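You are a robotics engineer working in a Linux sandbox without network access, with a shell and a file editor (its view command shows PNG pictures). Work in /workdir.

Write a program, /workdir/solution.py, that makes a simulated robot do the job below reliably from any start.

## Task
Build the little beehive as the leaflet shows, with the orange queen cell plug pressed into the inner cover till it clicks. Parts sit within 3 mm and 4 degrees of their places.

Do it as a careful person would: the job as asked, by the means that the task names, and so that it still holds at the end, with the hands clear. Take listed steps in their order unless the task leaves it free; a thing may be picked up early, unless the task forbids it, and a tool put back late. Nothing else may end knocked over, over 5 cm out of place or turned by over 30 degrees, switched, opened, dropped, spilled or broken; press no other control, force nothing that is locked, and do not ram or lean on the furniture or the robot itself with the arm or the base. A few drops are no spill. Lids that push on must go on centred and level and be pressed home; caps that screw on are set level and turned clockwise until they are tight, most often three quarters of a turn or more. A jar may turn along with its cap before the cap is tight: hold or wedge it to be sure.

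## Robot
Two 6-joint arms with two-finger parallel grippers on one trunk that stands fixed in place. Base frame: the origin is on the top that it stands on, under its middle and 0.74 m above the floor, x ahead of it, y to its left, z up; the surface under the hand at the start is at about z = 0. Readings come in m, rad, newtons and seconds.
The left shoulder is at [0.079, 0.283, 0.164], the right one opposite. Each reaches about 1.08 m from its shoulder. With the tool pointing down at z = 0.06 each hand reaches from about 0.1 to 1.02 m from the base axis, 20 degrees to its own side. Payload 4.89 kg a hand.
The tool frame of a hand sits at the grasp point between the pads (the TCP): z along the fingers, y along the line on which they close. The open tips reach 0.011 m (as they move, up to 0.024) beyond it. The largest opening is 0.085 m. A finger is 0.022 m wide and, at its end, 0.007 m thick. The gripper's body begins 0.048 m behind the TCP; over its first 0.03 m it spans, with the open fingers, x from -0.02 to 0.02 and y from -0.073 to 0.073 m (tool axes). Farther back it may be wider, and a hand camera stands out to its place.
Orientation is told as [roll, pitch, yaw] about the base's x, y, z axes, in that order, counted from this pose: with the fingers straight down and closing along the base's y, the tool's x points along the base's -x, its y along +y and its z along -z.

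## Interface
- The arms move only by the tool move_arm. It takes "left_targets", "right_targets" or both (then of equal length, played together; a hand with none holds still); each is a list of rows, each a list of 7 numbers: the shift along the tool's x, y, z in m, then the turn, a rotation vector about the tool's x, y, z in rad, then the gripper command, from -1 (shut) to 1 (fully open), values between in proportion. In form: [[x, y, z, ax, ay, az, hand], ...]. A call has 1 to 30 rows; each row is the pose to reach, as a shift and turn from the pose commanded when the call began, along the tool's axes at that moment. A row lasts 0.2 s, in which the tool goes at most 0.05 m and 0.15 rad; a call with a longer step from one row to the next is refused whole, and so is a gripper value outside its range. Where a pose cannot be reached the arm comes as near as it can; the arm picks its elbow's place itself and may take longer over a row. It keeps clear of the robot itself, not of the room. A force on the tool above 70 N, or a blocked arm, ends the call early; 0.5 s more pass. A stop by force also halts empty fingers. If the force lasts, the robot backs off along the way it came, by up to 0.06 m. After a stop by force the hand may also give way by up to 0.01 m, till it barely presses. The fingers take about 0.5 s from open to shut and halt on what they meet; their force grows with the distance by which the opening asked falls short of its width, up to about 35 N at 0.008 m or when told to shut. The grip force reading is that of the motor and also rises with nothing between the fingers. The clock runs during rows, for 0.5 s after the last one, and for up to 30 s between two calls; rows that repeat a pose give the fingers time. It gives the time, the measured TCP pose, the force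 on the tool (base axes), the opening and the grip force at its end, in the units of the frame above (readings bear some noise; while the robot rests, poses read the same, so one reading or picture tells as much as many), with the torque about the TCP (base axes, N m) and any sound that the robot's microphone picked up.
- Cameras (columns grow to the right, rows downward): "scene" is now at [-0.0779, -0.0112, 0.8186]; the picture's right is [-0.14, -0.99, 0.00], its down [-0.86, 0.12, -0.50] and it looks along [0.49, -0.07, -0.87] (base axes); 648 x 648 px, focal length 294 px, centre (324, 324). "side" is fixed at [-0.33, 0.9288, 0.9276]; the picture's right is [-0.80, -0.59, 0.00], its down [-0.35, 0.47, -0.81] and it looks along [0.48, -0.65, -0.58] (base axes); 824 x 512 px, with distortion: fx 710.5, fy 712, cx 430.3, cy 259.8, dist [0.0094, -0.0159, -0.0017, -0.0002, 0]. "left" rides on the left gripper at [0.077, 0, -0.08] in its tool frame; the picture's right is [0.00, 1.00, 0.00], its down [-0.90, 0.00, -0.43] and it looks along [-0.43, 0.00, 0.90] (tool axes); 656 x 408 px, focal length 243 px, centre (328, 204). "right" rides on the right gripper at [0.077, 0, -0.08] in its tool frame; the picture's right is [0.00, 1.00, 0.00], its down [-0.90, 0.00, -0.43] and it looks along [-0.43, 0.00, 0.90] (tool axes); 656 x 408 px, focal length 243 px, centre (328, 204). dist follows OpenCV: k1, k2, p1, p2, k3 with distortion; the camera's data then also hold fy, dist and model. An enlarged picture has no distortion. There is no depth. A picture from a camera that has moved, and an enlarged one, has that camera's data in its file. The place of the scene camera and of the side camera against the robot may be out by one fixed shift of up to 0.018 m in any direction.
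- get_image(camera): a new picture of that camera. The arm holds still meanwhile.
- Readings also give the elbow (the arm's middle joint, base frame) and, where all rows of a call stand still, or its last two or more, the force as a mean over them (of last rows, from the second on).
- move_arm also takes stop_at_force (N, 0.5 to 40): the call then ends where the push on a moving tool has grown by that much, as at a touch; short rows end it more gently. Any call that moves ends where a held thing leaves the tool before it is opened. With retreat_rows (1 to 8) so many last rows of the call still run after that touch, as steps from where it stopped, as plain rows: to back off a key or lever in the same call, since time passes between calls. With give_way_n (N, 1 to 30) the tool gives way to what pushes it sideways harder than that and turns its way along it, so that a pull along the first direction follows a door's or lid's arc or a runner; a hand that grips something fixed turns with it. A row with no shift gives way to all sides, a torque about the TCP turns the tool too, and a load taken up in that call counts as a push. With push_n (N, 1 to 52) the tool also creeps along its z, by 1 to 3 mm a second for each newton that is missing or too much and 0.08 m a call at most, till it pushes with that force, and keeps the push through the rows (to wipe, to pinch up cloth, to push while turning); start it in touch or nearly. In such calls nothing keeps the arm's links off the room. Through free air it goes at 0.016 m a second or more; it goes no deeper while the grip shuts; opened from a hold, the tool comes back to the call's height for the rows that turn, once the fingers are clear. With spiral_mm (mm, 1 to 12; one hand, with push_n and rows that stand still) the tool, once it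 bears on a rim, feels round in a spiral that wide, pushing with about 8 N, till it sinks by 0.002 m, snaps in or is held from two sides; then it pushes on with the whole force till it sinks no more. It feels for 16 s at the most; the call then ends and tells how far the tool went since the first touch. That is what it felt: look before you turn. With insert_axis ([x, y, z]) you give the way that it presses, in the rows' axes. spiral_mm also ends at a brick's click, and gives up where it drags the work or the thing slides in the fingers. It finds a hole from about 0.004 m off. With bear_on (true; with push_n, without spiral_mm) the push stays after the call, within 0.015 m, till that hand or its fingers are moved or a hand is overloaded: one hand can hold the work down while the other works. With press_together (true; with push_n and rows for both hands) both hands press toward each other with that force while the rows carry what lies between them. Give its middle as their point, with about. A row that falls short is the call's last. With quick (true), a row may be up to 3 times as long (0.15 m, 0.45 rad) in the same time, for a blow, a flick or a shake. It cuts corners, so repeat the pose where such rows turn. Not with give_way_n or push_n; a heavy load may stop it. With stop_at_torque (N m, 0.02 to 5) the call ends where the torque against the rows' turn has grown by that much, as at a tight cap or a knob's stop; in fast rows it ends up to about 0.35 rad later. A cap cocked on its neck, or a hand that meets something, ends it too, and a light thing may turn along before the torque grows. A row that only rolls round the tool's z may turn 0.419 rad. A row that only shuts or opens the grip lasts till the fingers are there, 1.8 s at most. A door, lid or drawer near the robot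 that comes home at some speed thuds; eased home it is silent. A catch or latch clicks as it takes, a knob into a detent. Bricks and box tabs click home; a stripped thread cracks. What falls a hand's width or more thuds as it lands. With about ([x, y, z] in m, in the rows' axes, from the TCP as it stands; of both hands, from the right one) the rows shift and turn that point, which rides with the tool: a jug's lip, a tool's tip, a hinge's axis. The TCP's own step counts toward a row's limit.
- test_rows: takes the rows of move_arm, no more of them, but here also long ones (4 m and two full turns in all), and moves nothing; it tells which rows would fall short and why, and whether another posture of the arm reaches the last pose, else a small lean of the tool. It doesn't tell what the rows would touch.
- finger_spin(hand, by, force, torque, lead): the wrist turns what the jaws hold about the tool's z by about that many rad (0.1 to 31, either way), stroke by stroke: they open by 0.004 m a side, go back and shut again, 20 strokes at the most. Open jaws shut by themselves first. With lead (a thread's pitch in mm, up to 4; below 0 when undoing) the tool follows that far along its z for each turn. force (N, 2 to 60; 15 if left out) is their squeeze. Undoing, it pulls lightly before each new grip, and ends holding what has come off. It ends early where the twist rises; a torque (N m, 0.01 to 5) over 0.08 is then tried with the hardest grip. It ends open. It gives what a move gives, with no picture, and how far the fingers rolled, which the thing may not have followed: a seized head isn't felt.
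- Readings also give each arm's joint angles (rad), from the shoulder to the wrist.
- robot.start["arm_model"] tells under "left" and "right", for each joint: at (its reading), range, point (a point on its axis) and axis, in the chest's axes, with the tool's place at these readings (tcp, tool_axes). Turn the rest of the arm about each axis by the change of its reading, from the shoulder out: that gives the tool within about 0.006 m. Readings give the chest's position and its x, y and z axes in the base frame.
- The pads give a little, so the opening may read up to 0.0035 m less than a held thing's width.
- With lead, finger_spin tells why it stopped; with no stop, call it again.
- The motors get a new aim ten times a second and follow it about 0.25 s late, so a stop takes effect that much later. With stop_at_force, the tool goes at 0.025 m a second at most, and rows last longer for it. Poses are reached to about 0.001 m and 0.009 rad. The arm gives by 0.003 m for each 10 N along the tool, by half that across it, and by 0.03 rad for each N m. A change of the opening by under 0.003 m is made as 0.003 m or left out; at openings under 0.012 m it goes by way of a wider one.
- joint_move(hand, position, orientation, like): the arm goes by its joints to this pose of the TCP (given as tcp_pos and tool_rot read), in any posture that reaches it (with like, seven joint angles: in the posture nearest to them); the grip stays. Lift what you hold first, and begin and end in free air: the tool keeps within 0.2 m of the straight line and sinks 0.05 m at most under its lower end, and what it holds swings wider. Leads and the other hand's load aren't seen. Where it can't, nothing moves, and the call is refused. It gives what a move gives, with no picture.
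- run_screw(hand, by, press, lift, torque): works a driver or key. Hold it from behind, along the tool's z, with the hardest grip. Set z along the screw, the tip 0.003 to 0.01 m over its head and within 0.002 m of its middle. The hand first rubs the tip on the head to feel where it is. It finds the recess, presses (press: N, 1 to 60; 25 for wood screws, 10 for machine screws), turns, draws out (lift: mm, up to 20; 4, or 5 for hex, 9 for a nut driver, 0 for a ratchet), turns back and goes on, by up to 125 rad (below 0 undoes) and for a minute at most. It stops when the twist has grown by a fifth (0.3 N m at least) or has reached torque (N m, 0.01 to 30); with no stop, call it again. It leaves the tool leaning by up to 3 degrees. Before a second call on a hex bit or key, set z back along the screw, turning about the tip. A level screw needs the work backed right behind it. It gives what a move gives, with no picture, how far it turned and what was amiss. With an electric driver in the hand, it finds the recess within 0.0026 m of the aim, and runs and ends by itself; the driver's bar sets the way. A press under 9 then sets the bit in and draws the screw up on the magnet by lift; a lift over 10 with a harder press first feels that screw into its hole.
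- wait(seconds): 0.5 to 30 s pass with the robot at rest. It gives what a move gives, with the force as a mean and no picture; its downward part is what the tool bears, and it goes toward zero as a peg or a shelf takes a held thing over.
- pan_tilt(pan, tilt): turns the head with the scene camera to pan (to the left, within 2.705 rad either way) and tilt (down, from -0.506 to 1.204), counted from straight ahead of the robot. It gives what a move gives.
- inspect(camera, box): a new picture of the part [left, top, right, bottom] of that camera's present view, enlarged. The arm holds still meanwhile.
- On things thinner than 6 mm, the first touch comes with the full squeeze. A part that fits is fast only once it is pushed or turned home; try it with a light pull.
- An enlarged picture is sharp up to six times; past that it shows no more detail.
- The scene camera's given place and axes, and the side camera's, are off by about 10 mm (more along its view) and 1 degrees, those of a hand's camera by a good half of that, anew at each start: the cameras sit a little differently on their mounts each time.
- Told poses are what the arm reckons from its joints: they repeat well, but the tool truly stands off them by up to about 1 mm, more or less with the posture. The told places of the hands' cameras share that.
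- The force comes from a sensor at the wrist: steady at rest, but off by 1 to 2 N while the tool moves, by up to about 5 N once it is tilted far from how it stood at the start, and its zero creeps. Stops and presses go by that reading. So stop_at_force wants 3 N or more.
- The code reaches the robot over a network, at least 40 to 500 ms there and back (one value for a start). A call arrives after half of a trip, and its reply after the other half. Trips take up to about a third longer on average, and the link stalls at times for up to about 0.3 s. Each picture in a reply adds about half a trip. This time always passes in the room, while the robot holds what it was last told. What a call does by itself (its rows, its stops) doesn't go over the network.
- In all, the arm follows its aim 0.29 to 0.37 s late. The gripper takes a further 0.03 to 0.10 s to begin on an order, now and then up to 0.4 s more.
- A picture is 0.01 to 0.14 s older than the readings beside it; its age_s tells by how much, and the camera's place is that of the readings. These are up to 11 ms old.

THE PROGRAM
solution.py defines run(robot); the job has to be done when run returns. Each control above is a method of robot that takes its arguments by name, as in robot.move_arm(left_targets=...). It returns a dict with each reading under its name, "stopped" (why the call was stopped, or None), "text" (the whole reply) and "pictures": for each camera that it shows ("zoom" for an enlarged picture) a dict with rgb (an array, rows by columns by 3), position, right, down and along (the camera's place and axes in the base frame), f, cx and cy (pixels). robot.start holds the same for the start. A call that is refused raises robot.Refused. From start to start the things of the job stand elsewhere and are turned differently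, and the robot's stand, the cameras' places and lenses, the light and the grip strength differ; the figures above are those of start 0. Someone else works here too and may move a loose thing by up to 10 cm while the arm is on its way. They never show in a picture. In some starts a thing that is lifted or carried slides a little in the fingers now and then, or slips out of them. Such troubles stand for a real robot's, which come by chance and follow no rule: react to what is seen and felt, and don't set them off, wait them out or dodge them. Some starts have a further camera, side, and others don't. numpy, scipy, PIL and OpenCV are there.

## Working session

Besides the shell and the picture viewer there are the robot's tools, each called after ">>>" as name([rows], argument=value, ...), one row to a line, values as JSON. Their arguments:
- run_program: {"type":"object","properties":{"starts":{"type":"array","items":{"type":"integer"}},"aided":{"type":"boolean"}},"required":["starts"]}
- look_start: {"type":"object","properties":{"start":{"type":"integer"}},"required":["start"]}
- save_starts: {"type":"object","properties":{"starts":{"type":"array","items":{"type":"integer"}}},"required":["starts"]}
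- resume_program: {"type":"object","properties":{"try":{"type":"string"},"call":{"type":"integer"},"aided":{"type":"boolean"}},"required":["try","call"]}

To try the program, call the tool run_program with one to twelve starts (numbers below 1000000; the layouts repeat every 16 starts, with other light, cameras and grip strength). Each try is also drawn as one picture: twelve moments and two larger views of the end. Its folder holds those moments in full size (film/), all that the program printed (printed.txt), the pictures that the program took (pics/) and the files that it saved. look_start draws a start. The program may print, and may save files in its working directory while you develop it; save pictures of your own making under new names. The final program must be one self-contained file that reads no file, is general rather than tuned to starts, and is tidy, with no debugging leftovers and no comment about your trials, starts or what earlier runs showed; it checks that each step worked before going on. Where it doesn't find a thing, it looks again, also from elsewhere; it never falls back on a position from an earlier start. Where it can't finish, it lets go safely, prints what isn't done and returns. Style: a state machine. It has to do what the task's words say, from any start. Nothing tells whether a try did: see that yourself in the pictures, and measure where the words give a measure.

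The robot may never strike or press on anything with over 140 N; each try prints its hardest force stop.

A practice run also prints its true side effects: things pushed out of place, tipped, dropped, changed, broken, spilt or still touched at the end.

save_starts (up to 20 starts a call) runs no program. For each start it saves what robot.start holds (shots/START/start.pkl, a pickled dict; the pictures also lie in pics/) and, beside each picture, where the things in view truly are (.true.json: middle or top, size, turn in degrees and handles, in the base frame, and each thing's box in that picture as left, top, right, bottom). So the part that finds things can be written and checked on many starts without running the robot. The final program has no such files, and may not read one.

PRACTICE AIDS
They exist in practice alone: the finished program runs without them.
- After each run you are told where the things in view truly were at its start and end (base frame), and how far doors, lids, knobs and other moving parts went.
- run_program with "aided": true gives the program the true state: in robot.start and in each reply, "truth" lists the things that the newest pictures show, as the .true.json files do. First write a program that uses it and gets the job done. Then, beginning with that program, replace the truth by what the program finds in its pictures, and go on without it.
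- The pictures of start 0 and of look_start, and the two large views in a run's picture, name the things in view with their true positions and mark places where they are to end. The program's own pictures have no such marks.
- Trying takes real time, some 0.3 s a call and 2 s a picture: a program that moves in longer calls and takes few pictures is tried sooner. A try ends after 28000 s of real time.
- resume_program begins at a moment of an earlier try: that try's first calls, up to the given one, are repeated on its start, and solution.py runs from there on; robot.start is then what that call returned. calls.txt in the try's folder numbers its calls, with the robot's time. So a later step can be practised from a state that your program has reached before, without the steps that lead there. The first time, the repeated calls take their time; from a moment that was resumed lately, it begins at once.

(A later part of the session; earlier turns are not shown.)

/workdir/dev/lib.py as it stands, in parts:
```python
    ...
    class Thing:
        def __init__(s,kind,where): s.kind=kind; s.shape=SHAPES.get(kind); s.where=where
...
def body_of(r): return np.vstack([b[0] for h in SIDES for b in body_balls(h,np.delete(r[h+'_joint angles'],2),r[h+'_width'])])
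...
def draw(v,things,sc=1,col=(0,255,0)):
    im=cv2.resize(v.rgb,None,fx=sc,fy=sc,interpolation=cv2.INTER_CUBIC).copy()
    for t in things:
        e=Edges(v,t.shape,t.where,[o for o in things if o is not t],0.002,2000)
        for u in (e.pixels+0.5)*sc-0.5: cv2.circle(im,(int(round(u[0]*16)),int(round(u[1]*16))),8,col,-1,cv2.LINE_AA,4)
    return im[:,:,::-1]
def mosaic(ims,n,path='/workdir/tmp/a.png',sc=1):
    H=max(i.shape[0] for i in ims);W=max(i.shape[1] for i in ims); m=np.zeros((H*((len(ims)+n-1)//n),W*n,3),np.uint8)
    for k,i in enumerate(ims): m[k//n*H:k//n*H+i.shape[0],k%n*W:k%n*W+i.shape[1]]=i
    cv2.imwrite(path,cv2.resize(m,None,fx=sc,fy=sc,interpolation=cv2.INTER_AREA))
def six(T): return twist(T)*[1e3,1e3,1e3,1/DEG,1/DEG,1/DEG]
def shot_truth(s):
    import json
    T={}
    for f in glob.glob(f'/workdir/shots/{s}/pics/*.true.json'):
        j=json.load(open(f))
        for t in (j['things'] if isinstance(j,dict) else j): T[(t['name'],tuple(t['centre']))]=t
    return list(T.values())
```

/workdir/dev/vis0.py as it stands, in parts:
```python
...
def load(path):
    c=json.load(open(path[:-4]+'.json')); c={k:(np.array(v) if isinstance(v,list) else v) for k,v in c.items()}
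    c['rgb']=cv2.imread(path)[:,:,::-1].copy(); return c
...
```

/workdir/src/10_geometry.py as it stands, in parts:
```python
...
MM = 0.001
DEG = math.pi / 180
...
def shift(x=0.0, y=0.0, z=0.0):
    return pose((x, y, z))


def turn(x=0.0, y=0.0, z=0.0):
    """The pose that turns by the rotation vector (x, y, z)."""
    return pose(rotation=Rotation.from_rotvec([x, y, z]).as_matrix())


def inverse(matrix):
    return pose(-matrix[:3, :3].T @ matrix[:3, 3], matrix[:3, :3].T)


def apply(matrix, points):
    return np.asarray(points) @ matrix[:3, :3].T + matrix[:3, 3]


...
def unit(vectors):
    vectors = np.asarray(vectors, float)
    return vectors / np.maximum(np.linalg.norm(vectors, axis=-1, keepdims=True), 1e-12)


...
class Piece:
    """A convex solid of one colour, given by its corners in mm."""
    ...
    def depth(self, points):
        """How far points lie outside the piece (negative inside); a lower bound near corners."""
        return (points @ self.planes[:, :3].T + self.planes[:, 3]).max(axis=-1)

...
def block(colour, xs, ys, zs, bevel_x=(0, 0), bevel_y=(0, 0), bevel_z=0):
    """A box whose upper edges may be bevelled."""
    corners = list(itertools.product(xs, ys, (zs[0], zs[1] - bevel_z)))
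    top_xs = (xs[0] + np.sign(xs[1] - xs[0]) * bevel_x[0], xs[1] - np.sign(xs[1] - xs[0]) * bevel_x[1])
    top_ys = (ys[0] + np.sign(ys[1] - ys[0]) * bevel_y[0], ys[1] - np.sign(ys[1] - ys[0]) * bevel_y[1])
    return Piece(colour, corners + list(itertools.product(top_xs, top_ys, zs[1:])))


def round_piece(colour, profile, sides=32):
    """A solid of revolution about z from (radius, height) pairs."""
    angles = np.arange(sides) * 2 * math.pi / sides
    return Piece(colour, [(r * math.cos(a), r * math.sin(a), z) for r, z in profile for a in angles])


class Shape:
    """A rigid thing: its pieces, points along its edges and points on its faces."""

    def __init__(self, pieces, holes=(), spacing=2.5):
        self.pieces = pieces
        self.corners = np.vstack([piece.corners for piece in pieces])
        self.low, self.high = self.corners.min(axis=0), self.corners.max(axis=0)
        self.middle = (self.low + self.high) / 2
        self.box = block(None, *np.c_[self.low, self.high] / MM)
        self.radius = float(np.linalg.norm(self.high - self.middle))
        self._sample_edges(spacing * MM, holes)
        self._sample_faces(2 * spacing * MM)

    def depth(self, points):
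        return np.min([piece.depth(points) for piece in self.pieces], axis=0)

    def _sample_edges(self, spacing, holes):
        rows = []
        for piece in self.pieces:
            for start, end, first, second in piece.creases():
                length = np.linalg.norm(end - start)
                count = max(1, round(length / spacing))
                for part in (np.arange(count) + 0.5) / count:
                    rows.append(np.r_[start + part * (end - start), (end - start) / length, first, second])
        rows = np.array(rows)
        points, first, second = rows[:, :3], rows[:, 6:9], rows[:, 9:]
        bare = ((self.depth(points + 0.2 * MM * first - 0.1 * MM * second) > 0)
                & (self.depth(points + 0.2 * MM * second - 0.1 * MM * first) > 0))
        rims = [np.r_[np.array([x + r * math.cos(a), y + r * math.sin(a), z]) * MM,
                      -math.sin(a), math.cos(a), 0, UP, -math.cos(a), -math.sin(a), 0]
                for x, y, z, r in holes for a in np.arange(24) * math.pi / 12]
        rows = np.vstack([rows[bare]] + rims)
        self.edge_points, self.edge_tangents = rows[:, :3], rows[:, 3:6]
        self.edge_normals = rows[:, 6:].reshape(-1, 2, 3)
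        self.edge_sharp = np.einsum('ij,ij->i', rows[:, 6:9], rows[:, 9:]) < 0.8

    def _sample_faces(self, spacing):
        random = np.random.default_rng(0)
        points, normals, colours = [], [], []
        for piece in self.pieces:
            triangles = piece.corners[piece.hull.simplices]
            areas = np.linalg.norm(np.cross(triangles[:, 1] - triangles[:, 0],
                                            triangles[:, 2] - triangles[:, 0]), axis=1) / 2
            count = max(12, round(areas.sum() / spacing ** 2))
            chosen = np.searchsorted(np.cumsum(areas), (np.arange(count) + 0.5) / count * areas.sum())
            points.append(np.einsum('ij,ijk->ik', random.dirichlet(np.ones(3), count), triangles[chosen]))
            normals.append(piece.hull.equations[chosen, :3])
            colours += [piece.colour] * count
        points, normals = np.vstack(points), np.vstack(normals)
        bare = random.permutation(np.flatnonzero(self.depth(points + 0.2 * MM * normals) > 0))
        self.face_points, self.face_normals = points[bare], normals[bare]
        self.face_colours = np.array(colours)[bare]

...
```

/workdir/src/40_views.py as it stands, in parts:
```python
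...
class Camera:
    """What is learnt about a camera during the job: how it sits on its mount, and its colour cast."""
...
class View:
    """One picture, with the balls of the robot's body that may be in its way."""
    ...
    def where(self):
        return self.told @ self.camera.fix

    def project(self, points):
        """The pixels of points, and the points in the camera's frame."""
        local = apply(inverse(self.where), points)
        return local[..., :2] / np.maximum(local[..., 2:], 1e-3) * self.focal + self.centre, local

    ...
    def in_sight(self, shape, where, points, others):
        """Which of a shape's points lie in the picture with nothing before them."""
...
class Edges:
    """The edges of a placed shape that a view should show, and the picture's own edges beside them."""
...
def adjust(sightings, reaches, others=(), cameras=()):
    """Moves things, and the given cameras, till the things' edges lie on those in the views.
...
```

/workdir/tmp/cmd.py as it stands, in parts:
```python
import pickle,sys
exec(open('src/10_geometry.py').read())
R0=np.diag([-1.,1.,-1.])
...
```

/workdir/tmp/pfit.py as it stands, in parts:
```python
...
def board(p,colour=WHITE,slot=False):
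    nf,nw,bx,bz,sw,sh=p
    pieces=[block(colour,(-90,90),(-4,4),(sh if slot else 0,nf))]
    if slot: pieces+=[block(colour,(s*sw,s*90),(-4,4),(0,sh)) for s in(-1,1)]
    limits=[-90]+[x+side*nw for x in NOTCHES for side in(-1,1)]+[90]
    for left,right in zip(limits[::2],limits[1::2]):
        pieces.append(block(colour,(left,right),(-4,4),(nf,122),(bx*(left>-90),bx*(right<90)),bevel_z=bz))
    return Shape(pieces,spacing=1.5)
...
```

View /workdir/tmp/a.png

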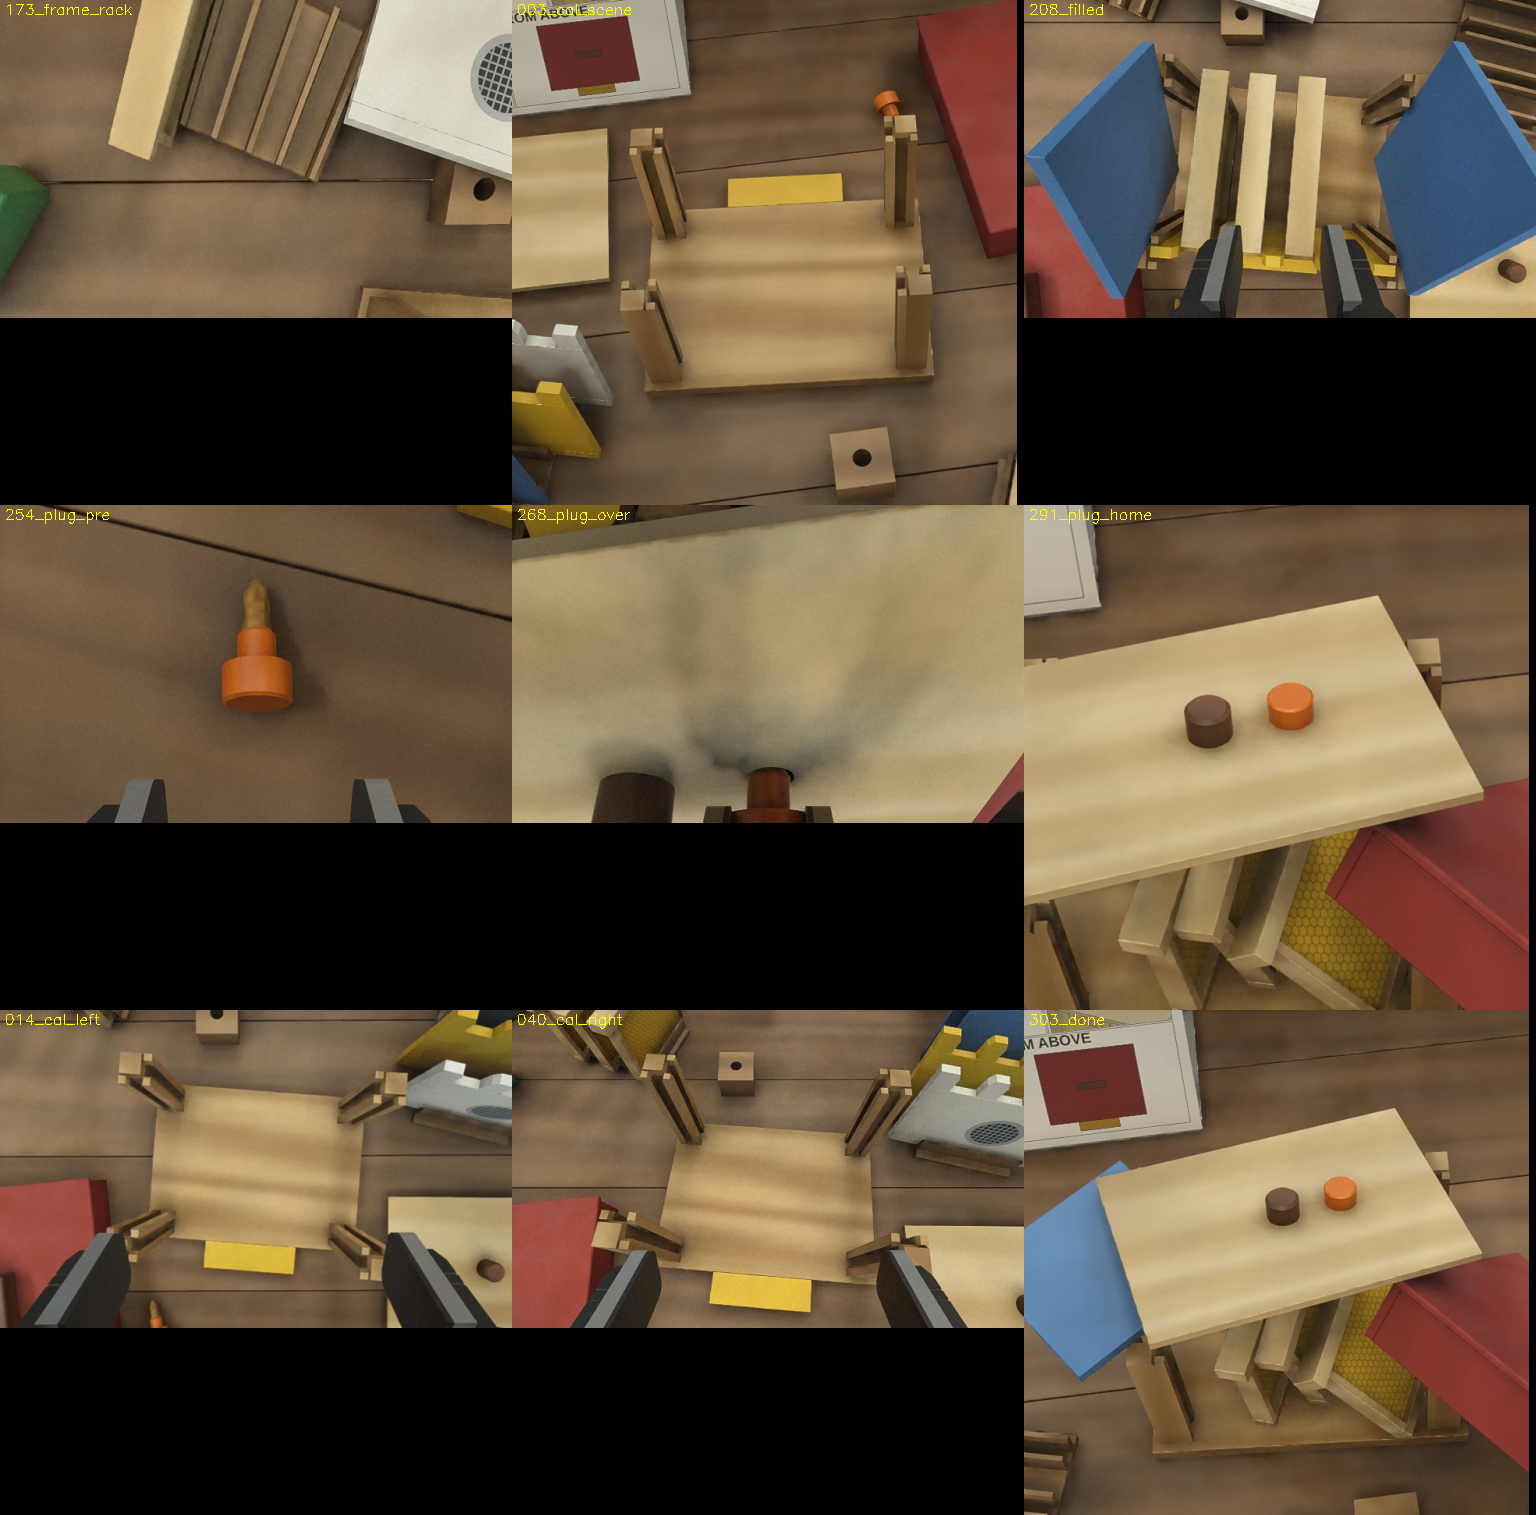

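```bash
cd /workdir; python3 - <<'E'
s=open('src/10_geometry.py').read()
s=s.replace("def __init__(self, pieces, holes=(), spacing=2.5):","def __init__(self, pieces, spacing=2.5):")
s=s.replace("self._sample_edges(spacing * MM, holes)","self._sample_edges(spacing * MM)")
s=s.replace("def _sample_edges(self, spacing, holes):","def _sample_edges(self, spacing):")
s=s.replace("""                    rows.append(np.r_[start + part * (end - start), (end - start) / length, first, second])
""","""                    rows.append(np.r_[start + part * (end - start), (end - start) / length, first, second, length / count])
""")
a=s.index("        points, first, second = rows[:, :3]"); b=s.index("    def _sample_faces")
s=s[:a]+'''        points, first, second = rows[:, :3], rows[:, 6:9], rows[:, 9:12]
        bare = ((self.depth(points + 0.2 * MM * first - 0.1 * MM * second) > 0)
                & (self.depth(points + 0.2 * MM * second - 0.1 * MM * first) > 0))
        rows = np.random.default_rng(0).permutation(rows[bare])
        self.edge_points, self.edge_tangents, self.edge_lengths = rows[:, :3], rows[:, 3:6], rows[:, 12]
        self.edge_normals = rows[:, 6:12].reshape(-1, 2, 3)
        self.edge_sharp = np.einsum('ij,ij->i', rows[:, 6:9], rows[:, 9:12]) < 0.8

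'''+s[b:]
s=s.replace("count = max(12, round(areas.sum() / spacing ** 2))","count = math.ceil(areas.sum() / self.face_area)")
s=s.replace("        points, normals, colours = [], [], []\n","        self.face_area = spacing ** 2\n        points, normals, colours = [], [], []\n")
s=s.replace('''def round_piece(colour, profile, sides=32):
    """A solid of revolution about z from (radius, height) pairs."""
    angles = np.arange(sides) * 2 * math.pi / sides
    return Piece(colour, [(r * math.cos(a), r * math.sin(a), z) for r, z in profile for a in angles])''','''def round_piece(colour, profile, x=0.0):
    """An upright solid of revolution from (radius, height) pairs."""
    angles = np.arange(32) * math.pi / 16
    return Piece(colour, [(x + r * math.cos(a), r * math.sin(a), z) for r, z in profile for a in angles])''')
open('src/10_geometry.py','w').write(s)
E
cat > src/20_parts.py <<'E'


# ---------------------------------------------------------------- the kit, in mm
# The hive's frame: origin under the middle of the floor, x to the right and y to the back for
# someone who faces the landing board. Each part's origin lies under its middle.

TABLE, PINE, WHITE, YELLOW, BLUE, GREEN, RED, ORANGE, DARK, OTHER_COLOUR = range(10)
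FLOOR_TOP, POST_TOP = 14, 136
BOARD_HEIGHT, NOTCH_FLOOR = 122, 102
NOTCHES = (-60, -20, 20, 60)
FRAME_HEIGHT, BAR_BOTTOM = 100, 90
COVER_TOP, KNOB_TOP, HOLE_X = 12, 28, -38
ROOF_TOP, HANDLE_TOP = 46, 68
PLUG_NECK, PLUG_TOP = 32, 42


def floor_shape():
    pieces = [block(PINE, (-115, 115), (-85, 85), (0, FLOOR_TOP)), block(YELLOW, (-50, 50), (-115, -85), (0, 10))]
    for sx, sy in itertools.product((-1, 1), repeat=2):
        for xs, ys, bevel_x, bevel_y in (((91, 109), (61, 79), (2, 0), (2, 0)),
                                         ((85, 91), (71.8, 79), (0, 0), (2, 0)),
                                         ((101.8, 109), (55, 61), (2, 0), (0, 0)),
                                         ((85, 92.2), (55, 62.2), (0, 2), (0, 2))):
            pieces.append(block(PINE, np.multiply(xs, sx), np.multiply(ys, sy), (FLOOR_TOP, POST_TOP), bevel_x, bevel_y, 5))
    return Shape(pieces)


def toothed_board_shape(colour, entrance):
    pieces = [block(colour, (-90, 90), (-4, 4), (9 * entrance, NOTCH_FLOOR))]
    pieces += [block(colour, (20 * side, 90 * side), (-4, 4), (0, 9)) for side in (-1, 1) if entrance]
    limits = [-90] + [x + side * 12 for x in NOTCHES for side in (-1, 1)] + [90]
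    for left, right in zip(limits[::2], limits[1::2]):
        bevels = (3 * (left > -90), 3 * (right < 90))
        pieces.append(block(colour, (left, right), (-4, 4), (NOTCH_FLOOR, BOARD_HEIGHT), bevels, bevel_z=6))
    return Shape(pieces)


def frame_shape():
    return Shape([block(PINE, (-11, 11), (-71, 71), (BAR_BOTTOM, FRAME_HEIGHT)),
                  block(PINE, (-8, 8), (-59, 59), (0, 7)),
                  block(YELLOW, (-3, 3), (-53, 53), (7, BAR_BOTTOM))]
                 + [block(PINE, (-8, 8), (53 * side, 59 * side), (7, BAR_BOTTOM)) for side in (-1, 1)])


def feeder_shape():
    return Shape([block(GREEN, (-11, 11), (-71, 71), (BAR_BOTTOM, FRAME_HEIGHT)),
                  block(GREEN, (-15, 15), (-58, 58), (0, 78))]
                 + [block(GREEN, (-6, 6), (48 * side, 56 * side), (78, BAR_BOTTOM)) for side in (-1, 1)])


def cover_shape():
    return Shape([block(PINE, (-83.5, 83.5), (-61.5, 61.5), (0, 6)),
                  block(PINE, (-109, 109), (-79, 79), (6, COVER_TOP)),
                  round_piece(DARK, ((11, COVER_TOP), (11, KNOB_TOP - 2), (9, KNOB_TOP))),
                  round_piece(DARK, ((6.5, COVER_TOP), (6.5, COVER_TOP + 0.25)), HOLE_X)])


def roof_shape():
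    return Shape([block(RED, (-121, 121), (-91, 91), (42, ROOF_TOP)), block(DARK, (-35, 35), (-9, 9), (ROOF_TOP, HANDLE_TOP))]
                 + [block(RED, (-119, 119), (83 * side, 89 * side), (0, 42)) for side in (-1, 1)]
                 + [block(RED, (113 * side, 119 * side), (-83, 83), (0, 42)) for side in (-1, 1)])


def plug_shape():
    return Shape([round_piece(ORANGE, ((11, PLUG_NECK), (11, PLUG_TOP))),
                  round_piece(ORANGE, ((6.3, 18), (6.3, PLUG_NECK))),
                  round_piece(OTHER_COLOUR, ((2, 0), (4, 4), (4.8, 18)))], spacing=1.0)


def leaflet_shape():
    return Shape([Piece(WHITE, [(x, y + back, z) for x in (-210, 210) for y, z in ((-96, 0), (56, 263)) for back in (0, 3)])], spacing=6)


SHAPES = {
    'floor': floor_shape(),
    'vent board': toothed_board_shape(WHITE, entrance=False),
    'side board': Shape([block(BLUE, (-59.5, 59.5), (-4, 4), (0, BOARD_HEIGHT))]),
    'entrance board': toothed_board_shape(YELLOW, entrance=True),
    'frame': frame_shape(),
    'feeder': feeder_shape(),
    'cover': cover_shape(),
    'plug': plug_shape(),
    'roof': roof_shape(),
    'leaflet': leaflet_shape(),
    'cell block': Shape([block(OTHER_COLOUR, (-22, 22), (-22, 22), (0, 34)), round_piece(DARK, ((7, 34), (7, 34.25)))], spacing=1.5),
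}
E
cat >> dev/lib.py <<'E'
KINDS={'hive floor':'floor','blue side board':'side board','yellow entrance board':'entrance board','white vent board':'vent board','wax frame':'frame','fondant feeder':'feeder','inner cover':'cover','hive roof':'roof','queen cell plug':'plug','beehive leaflet':'leaflet','cell block':'cell block'}
def true_things(T,maxtilt=2):
    out=[]
    for t in T:
        k=KINDS.get(t['name'])
        if k is None: continue
        if k=='plug': continue
        if t['tilt']>maxtilt: continue
        m=SHAPES[k].middle*[0,1,1] if k!='leaflet' else np.array([0,0,.1325])
        out.append(Thing(k,shift(*t['centre'])@turn(z=t['yaw']*DEG)@shift(*-m)))
    return out
E
cat > tmp/lab.py <<'E'
exec(open('dev/lib.py').read())
import json
def fitcam(v,things):
    g=v.tones; gx=cv2.Sobel(g,cv2.CV_32F,1,0)/8; gy=cv2.Sobel(g,cv2.CV_32F,0,1)/8
    c=(gx*gx-gy*gy).sum(2); s=(2*gx*gy).sum(2); m=np.sqrt(c*c+s*s)+0.05**2
    c=cv2.GaussianBlur(c/m,(0,0),1.2); s=cv2.GaussianBlur(s/m,(0,0),1.2)
    E=[Edges(v,t.shape,t.where,[o for o in things if o is not t],.002) for t in things if t.kind!='leaflet']
    P=np.vstack([e.pixels for e in E]); A=np.vstack([e.across for e in E])
    if len(P)<200: return False
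    best=None
    for rot in (-1.2,0,1.2):
      R=turn(z=rot*DEG)[:2,:2]; Q=(P-v.centre)@R.T+v.centre
      for dx in range(-14,15):
        for dy in range(-14,15):
            u=np.clip(np.round(Q+(dx,dy)).astype(int),0,v.size-1)
            sc=(c[u[:,1],u[:,0]]*(A[:,0]**2-A[:,1]**2)+s[u[:,1],u[:,0]]*2*A[:,0]*A[:,1]).mean()
            if best is None or sc>best[0]: best=(sc,dx,dy,rot)
    v.camera.fix=turn(x=best[2]/v.focal,y=-best[1]/v.focal,z=-best[3]*DEG)
    v.camera.doubt=v.camera.doubt*2
    ts=[t for t in things if t.kind!='leaflet']
    adjust([(t,[v],np.eye(4),np.array([3e-4]*3+[1e-4,1e-4,.01])) for t in ts],[.012,.008,.005,.005],cameras=[v.camera])
    return best
if __name__=='__main__':
  out={}; ims=[]
  for s in sorted(map(int,os.listdir('shots'))):
    d=pickle.load(open(f'shots/{s}/start.pkl','rb')); T=shot_truth(s)
    for n in('scene','left','right'):
        things=true_things(T); v=View(Camera(n),d['pictures'][n],body_of(d)); b=fitcam(v,things)
        if not b: continue
        out[s,n]=(v.camera.fix,[(t.kind,t.where) for t in things],b[0])
        print(s,n,np.round(b,2),six(v.camera.fix))
        if s in(0,5): ims.append(draw(v,things,2)[300:1000,100:1100] if n=='scene' else draw(v,things,1.5))
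  pickle.dump(out,open('tmp/shotfits.pkl','wb')); mosaic(ims,3,sc=.65)
E
time python3 tmp/lab.py | awk 'NR%4==0'
```

```text
1 scene [ 0.51 -3.    2.    0.  ] [ 6.28  9.9  12.85  0.96  0.2   0.49]
2 left [0.59 4.   4.   0.  ] [-1.86 -5.27 -6.89 -0.2  -0.07 -0.66]
3 right [0.49 2.   2.   0.  ] [-1.63 -2.73 -4.98 -0.38 -0.23 -0.36]
5 scene [0.34 0.   9.   0.  ] [  4.64 -18.    16.28   0.33  -0.24  -0.05]
6 left [0.67 1.   0.   0.  ] [ 2.48 -0.11  1.88 -0.11 -0.59  0.24]
7 right [ 0.35  0.   -3.   -1.2 ] [-1.97 -0.76  9.53 -0.22  0.39  1.02]
9 scene [ 0.47 -3.   -4.    1.2 ] [ 6.12  7.62 -4.43 -0.52  0.37 -0.87]
10 left [ 0.38  0.   -6.    0.  ] [15.21  0.79  8.57 -0.39 -1.26 -0.94]
11 right [  0.33   8.   -10.     1.2 ] [-8.82  1.62 14.36 -0.28  0.34 -0.17]
13 scene [ 0.38  0.    1.   -1.2 ] [-8.4  -5.15 26.32 -0.26  0.61  0.76]
14 left [0.5 2.  1.  0. ] [ 0.11 -1.1  -7.49 -0.38 -0.25  0.27]
15 right [ 0.41 -1.   -1.    0.  ] [ 4.09  0.09 -7.99 -0.4  -0.24  0.46]
17 scene [ 0.44 -8.    5.    0.  ] [16.86 -5.91 22.75  0.55  0.54  0.63]
20 left [ 0.52 -3.   -3.    0.  ] [ 2.89 -1.67  0.02 -0.79  0.16 -0.57]
21 right [ 0.3 -2.   9.   0. ] [  0.92  -2.5  -11.07   0.64   0.44  -0.27]
29 scene [ 0.5 -3.   7.   0. ] [  0.62 -11.15  -0.76   0.6    0.46   0.48]
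32 left [ 0.74 -5.    2.    0.  ] [ 2.08  0.06 -2.84  0.05  0.64  0.56]
36 right [ 0.54 -2.    0.    0.  ] [-0.05  5.43 -1.44  0.85  0.08  0.89]
57 scene [ 0.46 -2.   -3.    0.  ] [ 5.36  6.37  6.84 -0.34  0.12  0.22]
real	0m52.925s
user	1m13.421s
sys	0m0.422s
```

View /workdir/tmp/a.png

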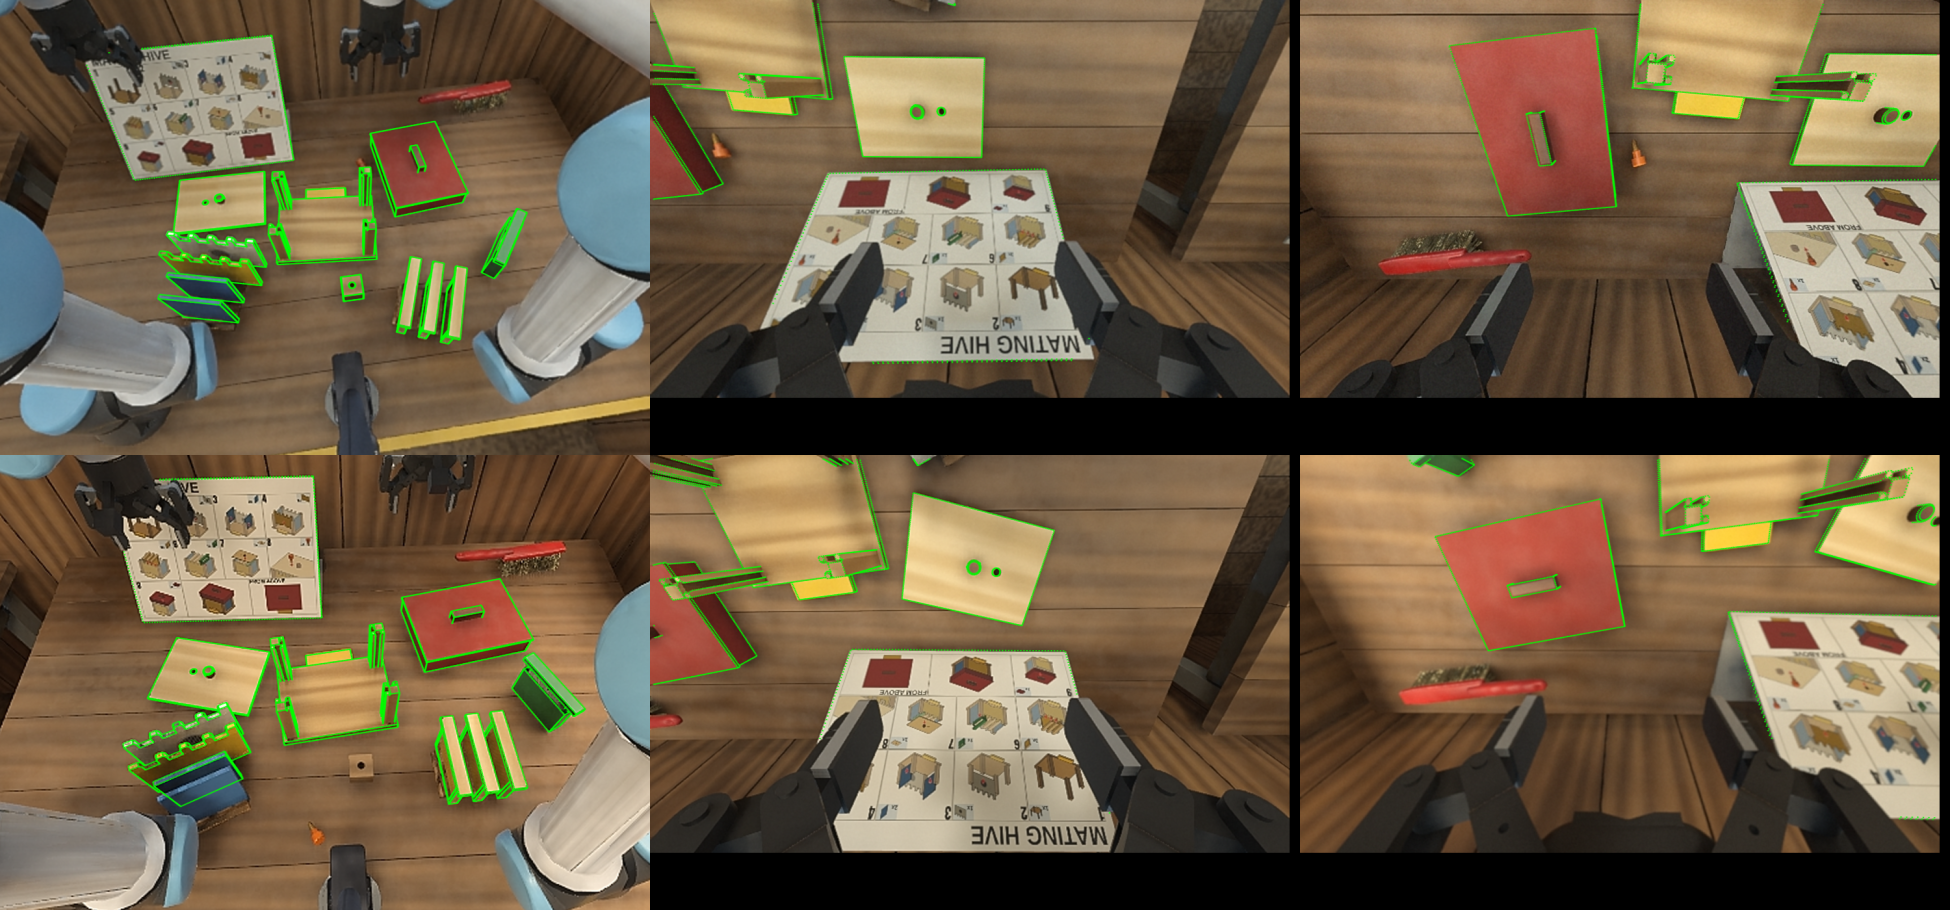

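```bash
cd /workdir; cat > tmp/col.py <<'E'
exec(open('dev/lib.py').read())
F=pickle.load(open('tmp/shotfits.pkl','rb')); rng=np.random.default_rng(0)
MIX=np.array([[1/3,1/3,1/3],[1,-1,0],[0,1,-1]])
data=[]
for (s,n),(fix,th,q) in F.items():
    d=pickle.load(open(f'shots/{s}/start.pkl','rb')); c=Camera(n); c.fix=fix; v=View(c,d['pictures'][n],body_of(d)); things=[Thing(k,w) for k,w in th]
    f=np.log(cv2.GaussianBlur(v.rgb.astype(np.float32),(0,0),.7)+8)@MIX.T
    S={}
    P=np.c_[rng.uniform(0,.8,3000),rng.uniform(-.5,.5,3000),np.zeros(3000)]
    ok=v.in_sight(SHAPES['plug'],shift(z=-1),P+[0,0,1],[]); u=np.round(v.project(P[ok])[0]).astype(int); allp=f[u[:,1],u[:,0]]
    ok=v.in_sight(SHAPES['plug'],shift(z=-1),P+[0,0,1],things); u=np.round(v.project(P[ok])[0]).astype(int); S['table']=f[u[:,1],u[:,0]]
    for t in things:
        sh=t.shape; eye=apply(inverse(t.where),v.where[:3,3]); cos=np.einsum('ij,ij->i',sh.face_normals,unit(eye-sh.face_points))
        k=np.flatnonzero(rng.random(len(cos))<cos*(1 if t.kind not in('floor','roof') else .4)); k=k[v.in_sight(sh,t.where,sh.face_points[k],[o for o in things if o is not t])]
        u=np.round(v.project(apply(t.where,sh.face_points[k]))[0]).astype(int)
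        for col in set(sh.face_colours[k]): S.setdefault(f'{t.kind}:{col}',[]); S[f'{t.kind}:{col}']=np.array(list(S[f'{t.kind}:{col}'])+list(f[u[:,1],u[:,0]][sh.face_colours[k]==col]))
    for t in shot_truth(s):
        if 'plug' in t['name']:
            u=v.project(np.array([t['centre']]))[0][0]; r=int(.02*v.focal/np.linalg.norm(np.array(t['centre'])-v.where[:3,3])); x,y=np.round(u).astype(int)
            if r<x<v.size[0]-r and r<y<v.size[1]-r:
                p=f[y-r:y+r,x-r:x+r].reshape(-1,3); m=np.median(S['table'],0); p=p[(p[:,1]>m[1]+.2)&(p[:,2]>m[2]+.15)]
                if len(p)>5: S['plug:7']=p
    data.append((s,n,np.median(S['table'],0),allp,S))
pickle.dump(data,open('tmp/coldata.pkl','wb'))
T=np.array([d[2] for d in data]); print('table mean',T.mean(0),'sd',T.std(0),'min',T.min(0),'max',T.max(0))
print('all-median minus true',np.abs([np.median(d[3],0)-d[2] for d in data]).max(0))
keys=sorted({k for d in data for k in d[4]})
for k in keys:
    X=np.vstack([d[4][k]-d[2] for d in data if k in d[4]]); M=np.array([np.median(d[4][k],0)-d[2] for d in data if k in d[4] and len(d[4][k])>5]); R=np.array([np.median(d[4][k],0) for d in data if k in d[4] and len(d[4][k])>5])
    print(f'{k:20s}',len(X),'med',np.median(X,0),'p10',np.percentile(X,10,0),'p90',np.percentile(X,90,0),'sd of medians',M.std(0),'raw',R.std(0))
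im=np.zeros((700,1500,3),np.uint8); C={'table':(60,90,140),1:(150,220,255),2:(255,255,255),3:(0,255,255),4:(255,100,0),5:(0,200,0),6:(0,0,255),7:(0,140,255),8:(200,0,200),9:(128,128,128)}
for k in keys:
    X=np.vstack([d[4][k]-d[2] for d in data if k in d[4]]); X=X[rng.permutation(len(X))[:2500]]; c=C['table' if k=='table' else int(k[-1])]
    for x in X:
        cv2.circle(im,(int(380+x[1]*260),int(450-x[2]*260)),0,c); cv2.circle(im,(int(1150+x[0]*260),int(450-x[2]*260)),0,c)
cv2.imwrite('tmp/a.png',im)
E
python3 tmp/col.py
```

```text
table mean [4.63 0.24 0.3 ] sd [0.13 0.04 0.04] min [4.31 0.17 0.2 ] max [4.9  0.39 0.41]
all-median minus true [0.34 0.09 0.03]
cell block:8         311 med [-0.42  0.04  0.09] p10 [-1.14 -0.02 -0.01] p90 [0.04 0.16 0.24] sd of medians [0.3  0.04 0.05] raw [0.27 0.06 0.07]
cell block:9         5135 med [ 0.25 -0.02  0.03] p10 [-0.48 -0.04 -0.02] p90 [0.41 0.09 0.15] sd of medians [0.09 0.01 0.03] raw [0.16 0.03 0.05]
cover:1              68344 med [ 0.59 -0.1   0.02] p10 [ 0.46 -0.14 -0.03] p90 [ 0.69 -0.07  0.06] sd of medians [0.1  0.03 0.02] raw [0.12 0.03 0.04]
cover:8              1345 med [0.01 0.03 0.05] p10 [-0.67 -0.06 -0.07] p90 [0.31 0.15 0.25] sd of medians [0.2  0.04 0.04] raw [0.2  0.06 0.05]
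entrance board:3     7619 med [-0.28 -0.    0.6 ] p10 [-0.59 -0.14  0.02] p90 [0.25 0.05 0.92] sd of medians [0.2  0.03 0.18] raw [0.26 0.04 0.2 ]
feeder:5             5057 med [-0.23 -0.58  0.18] p10 [-0.7  -0.7   0.01] p90 [ 0.45 -0.31  0.34] sd of medians [0.33 0.1  0.09] raw [0.35 0.1  0.1 ]
floor:1              36067 med [ 0.38 -0.02  0.09] p10 [-0.16 -0.06  0.05] p90 [0.55 0.06 0.2 ] sd of medians [0.08 0.02 0.02] raw [0.14 0.04 0.05]
floor:3              2596 med [ 0.48 -0.07  0.45] p10 [ 0.17 -0.14  0.28] p90 [ 0.58 -0.02  0.71] sd of medians [0.07 0.04 0.15] raw [0.13 0.05 0.16]
frame:1              9968 med [ 0.61 -0.09  0.02] p10 [-0.33 -0.16 -0.04] p90 [0.73 0.04 0.19] sd of medians [0.37 0.06 0.05] raw [0.34 0.07 0.06]
frame:3              2501 med [-0.33  0.06  0.54] p10 [-0.59  0.01  0.26] p90 [-0.06  0.13  0.89] sd of medians [0.14 0.03 0.2 ] raw [0.19 0.04 0.21]
leaflet:2            35952 med [ 0.47 -0.17 -0.17] p10 [-0.24 -0.2  -0.2 ] p90 [ 0.66 -0.   -0.04] sd of medians [0.1  0.02 0.02] raw [0.13 0.03 0.04]
plug:7               2514 med [-0.02  0.33  0.37] p10 [-0.45  0.23  0.21] p90 [0.24 0.44 0.67] sd of medians [0.12 0.03 0.09] raw [0.16 0.05 0.11]
roof:6               31317 med [ 0.05  0.47 -0.13] p10 [-0.61  0.39 -0.16] p90 [ 0.25  0.57 -0.07] sd of medians [0.34 0.06 0.03] raw [0.34 0.06 0.05]
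roof:8               1403 med [-0.03  0.23 -0.07] p10 [-0.79  0.   -0.12] p90 [0.31 0.47 0.04] sd of medians [0.25 0.14 0.05] raw [0.26 0.14 0.06]
side board:4         7802 med [-0.32 -0.51 -0.54] p10 [-0.63 -0.61 -0.6 ] p90 [ 0.17 -0.26 -0.36] sd of medians [0.25 0.15 0.15] raw [0.21 0.15 0.14]
table                79179 med [0. 0. 0.] p10 [-0.35 -0.04 -0.05] p90 [0.24 0.05 0.06] sd of medians [0. 0. 0.] raw [0.13 0.04 0.04]
vent board:2         9142 med [ 0.18 -0.12 -0.08] p10 [-0.24 -0.2  -0.2 ] p90 [ 0.65 -0.04  0.13] sd of medians [0.21 0.04 0.08] raw [0.26 0.05 0.09]
```

View /workdir/tmp/a.png

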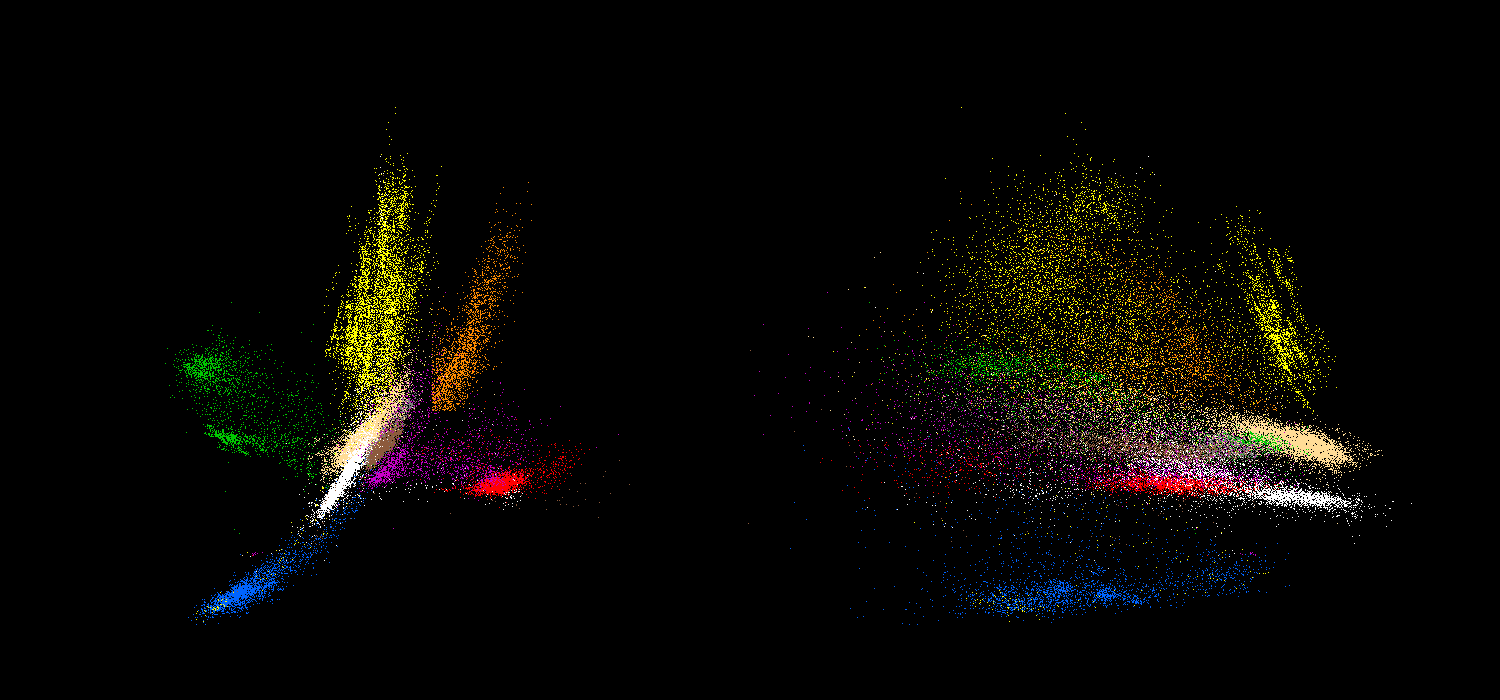

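```bash
cd /workdir; cat > tmp/col2.py <<'E'
import pickle,numpy as np
np.set_printoptions(precision=2,suppress=True,linewidth=200)
data=pickle.load(open('tmp/coldata.pkl','rb')); rng=np.random.default_rng(0)
B=np.array([[1,0,0],[0,1,1],[0,-1,1]])
def get(keys,n=3000): 
    out=[]
    for k in keys:
        X=np.vstack([d[4][k]-d[2] for d in data if k in d[4]]); out.append(X[rng.permutation(len(X))[:n]])
    return np.vstack(out)@B.T
def gmm(X,k):
    best=None
    for rep in range(4):
        mu=X[rng.choice(len(X),k)]; sd=np.tile(X.std(0),(k,1)); w=np.ones(k)/k
        for it in range(60):
            d2=(((X[:,None]-mu)/sd)**2).sum(2); p=w/sd.prod(1)*np.exp(-d2/2); r=p/(p.sum(1,keepdims=True)+1.0)
            w=r.mean(0); mu=r.T@X/r.sum(0)[:,None]; sd=np.sqrt(np.einsum('nk,nkj->kj',r,(X[:,None]-mu)**2)/r.sum(0)[:,None]+.015**2)
        ll=np.log(p.sum(1)+1).mean()
        if best is None or ll>best[0]: best=(ll,w,mu,sd)
    return best[1:]
for name,keys,k in(('table',['table'],2),('pine',['cover:1','floor:1','frame:1'],3),('white',['vent board:2','leaflet:2'],3),('yellow',['entrance board:3','floor:3','frame:3'],4),('blue',['side board:4'],2),('green',['feeder:5'],2),('red',['roof:6'],2),('orange',['plug:7'],2),('dark',['cover:8','roof:8','cell block:8'],2),('block',['cell block:9'],2)):
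    for w,m,s in zip(*gmm(get(keys),k)): print(name,round(w,2),m,s)
E
python3 tmp/col2.py
```

```text
table 0.64 [ 0.08 -0.02 -0.  ] [0.15 0.05 0.02]
table 0.26 [-0.25  0.08  0.01] [0.17 0.06 0.03]
pine 0.15 [-0.12  0.18  0.13] [0.21 0.1  0.05]
pine 0.51 [ 0.63 -0.1   0.12] [0.08 0.06 0.03]
pine 0.29 [0.41 0.03 0.12] [0.11 0.06 0.03]
white 0.3 [ 0.15 -0.2   0.04] [0.18 0.07 0.03]
white 0.1 [-0.09 -0.01  0.11] [0.24 0.08 0.06]
white 0.47 [ 0.54 -0.36  0.  ] [0.14 0.05 0.02]
yellow 0.15 [-0.3   0.94  0.84] [0.15 0.1  0.09]
yellow 0.27 [-0.34  0.66  0.57] [0.23 0.11 0.1 ]
yellow 0.18 [-0.2   0.34  0.32] [0.27 0.13 0.09]
yellow 0.27 [0.49 0.36 0.54] [0.08 0.14 0.13]
blue 0.65 [-0.26 -1.1  -0.01] [0.27 0.09 0.04]
blue 0.28 [-0.27 -0.79 -0.08] [0.33 0.21 0.05]
green 0.29 [ 0.41 -0.51  0.59] [0.09 0.06 0.1 ]
green 0.5 [-0.48 -0.34  0.91] [0.22 0.09 0.14]
red 0.33 [ 0.19  0.28 -0.56] [0.11 0.04 0.04]
red 0.51 [ 0.01  0.37 -0.62] [0.11 0.05 0.04]
orange 0.28 [-0.13  1.01  0.21] [0.2  0.14 0.07]
orange 0.66 [0.01 0.61 0.02] [0.24 0.13 0.07]
dark 0.41 [-0.39  0.27 -0.17] [0.31 0.12 0.26]
dark 0.48 [ 0.15 -0.01 -0.05] [0.18 0.08 0.1 ]
block 0.27 [-0.38  0.18  0.05] [0.21 0.1  0.04]
block 0.72 [ 0.3  -0.01  0.04] [0.11 0.04 0.03]
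```

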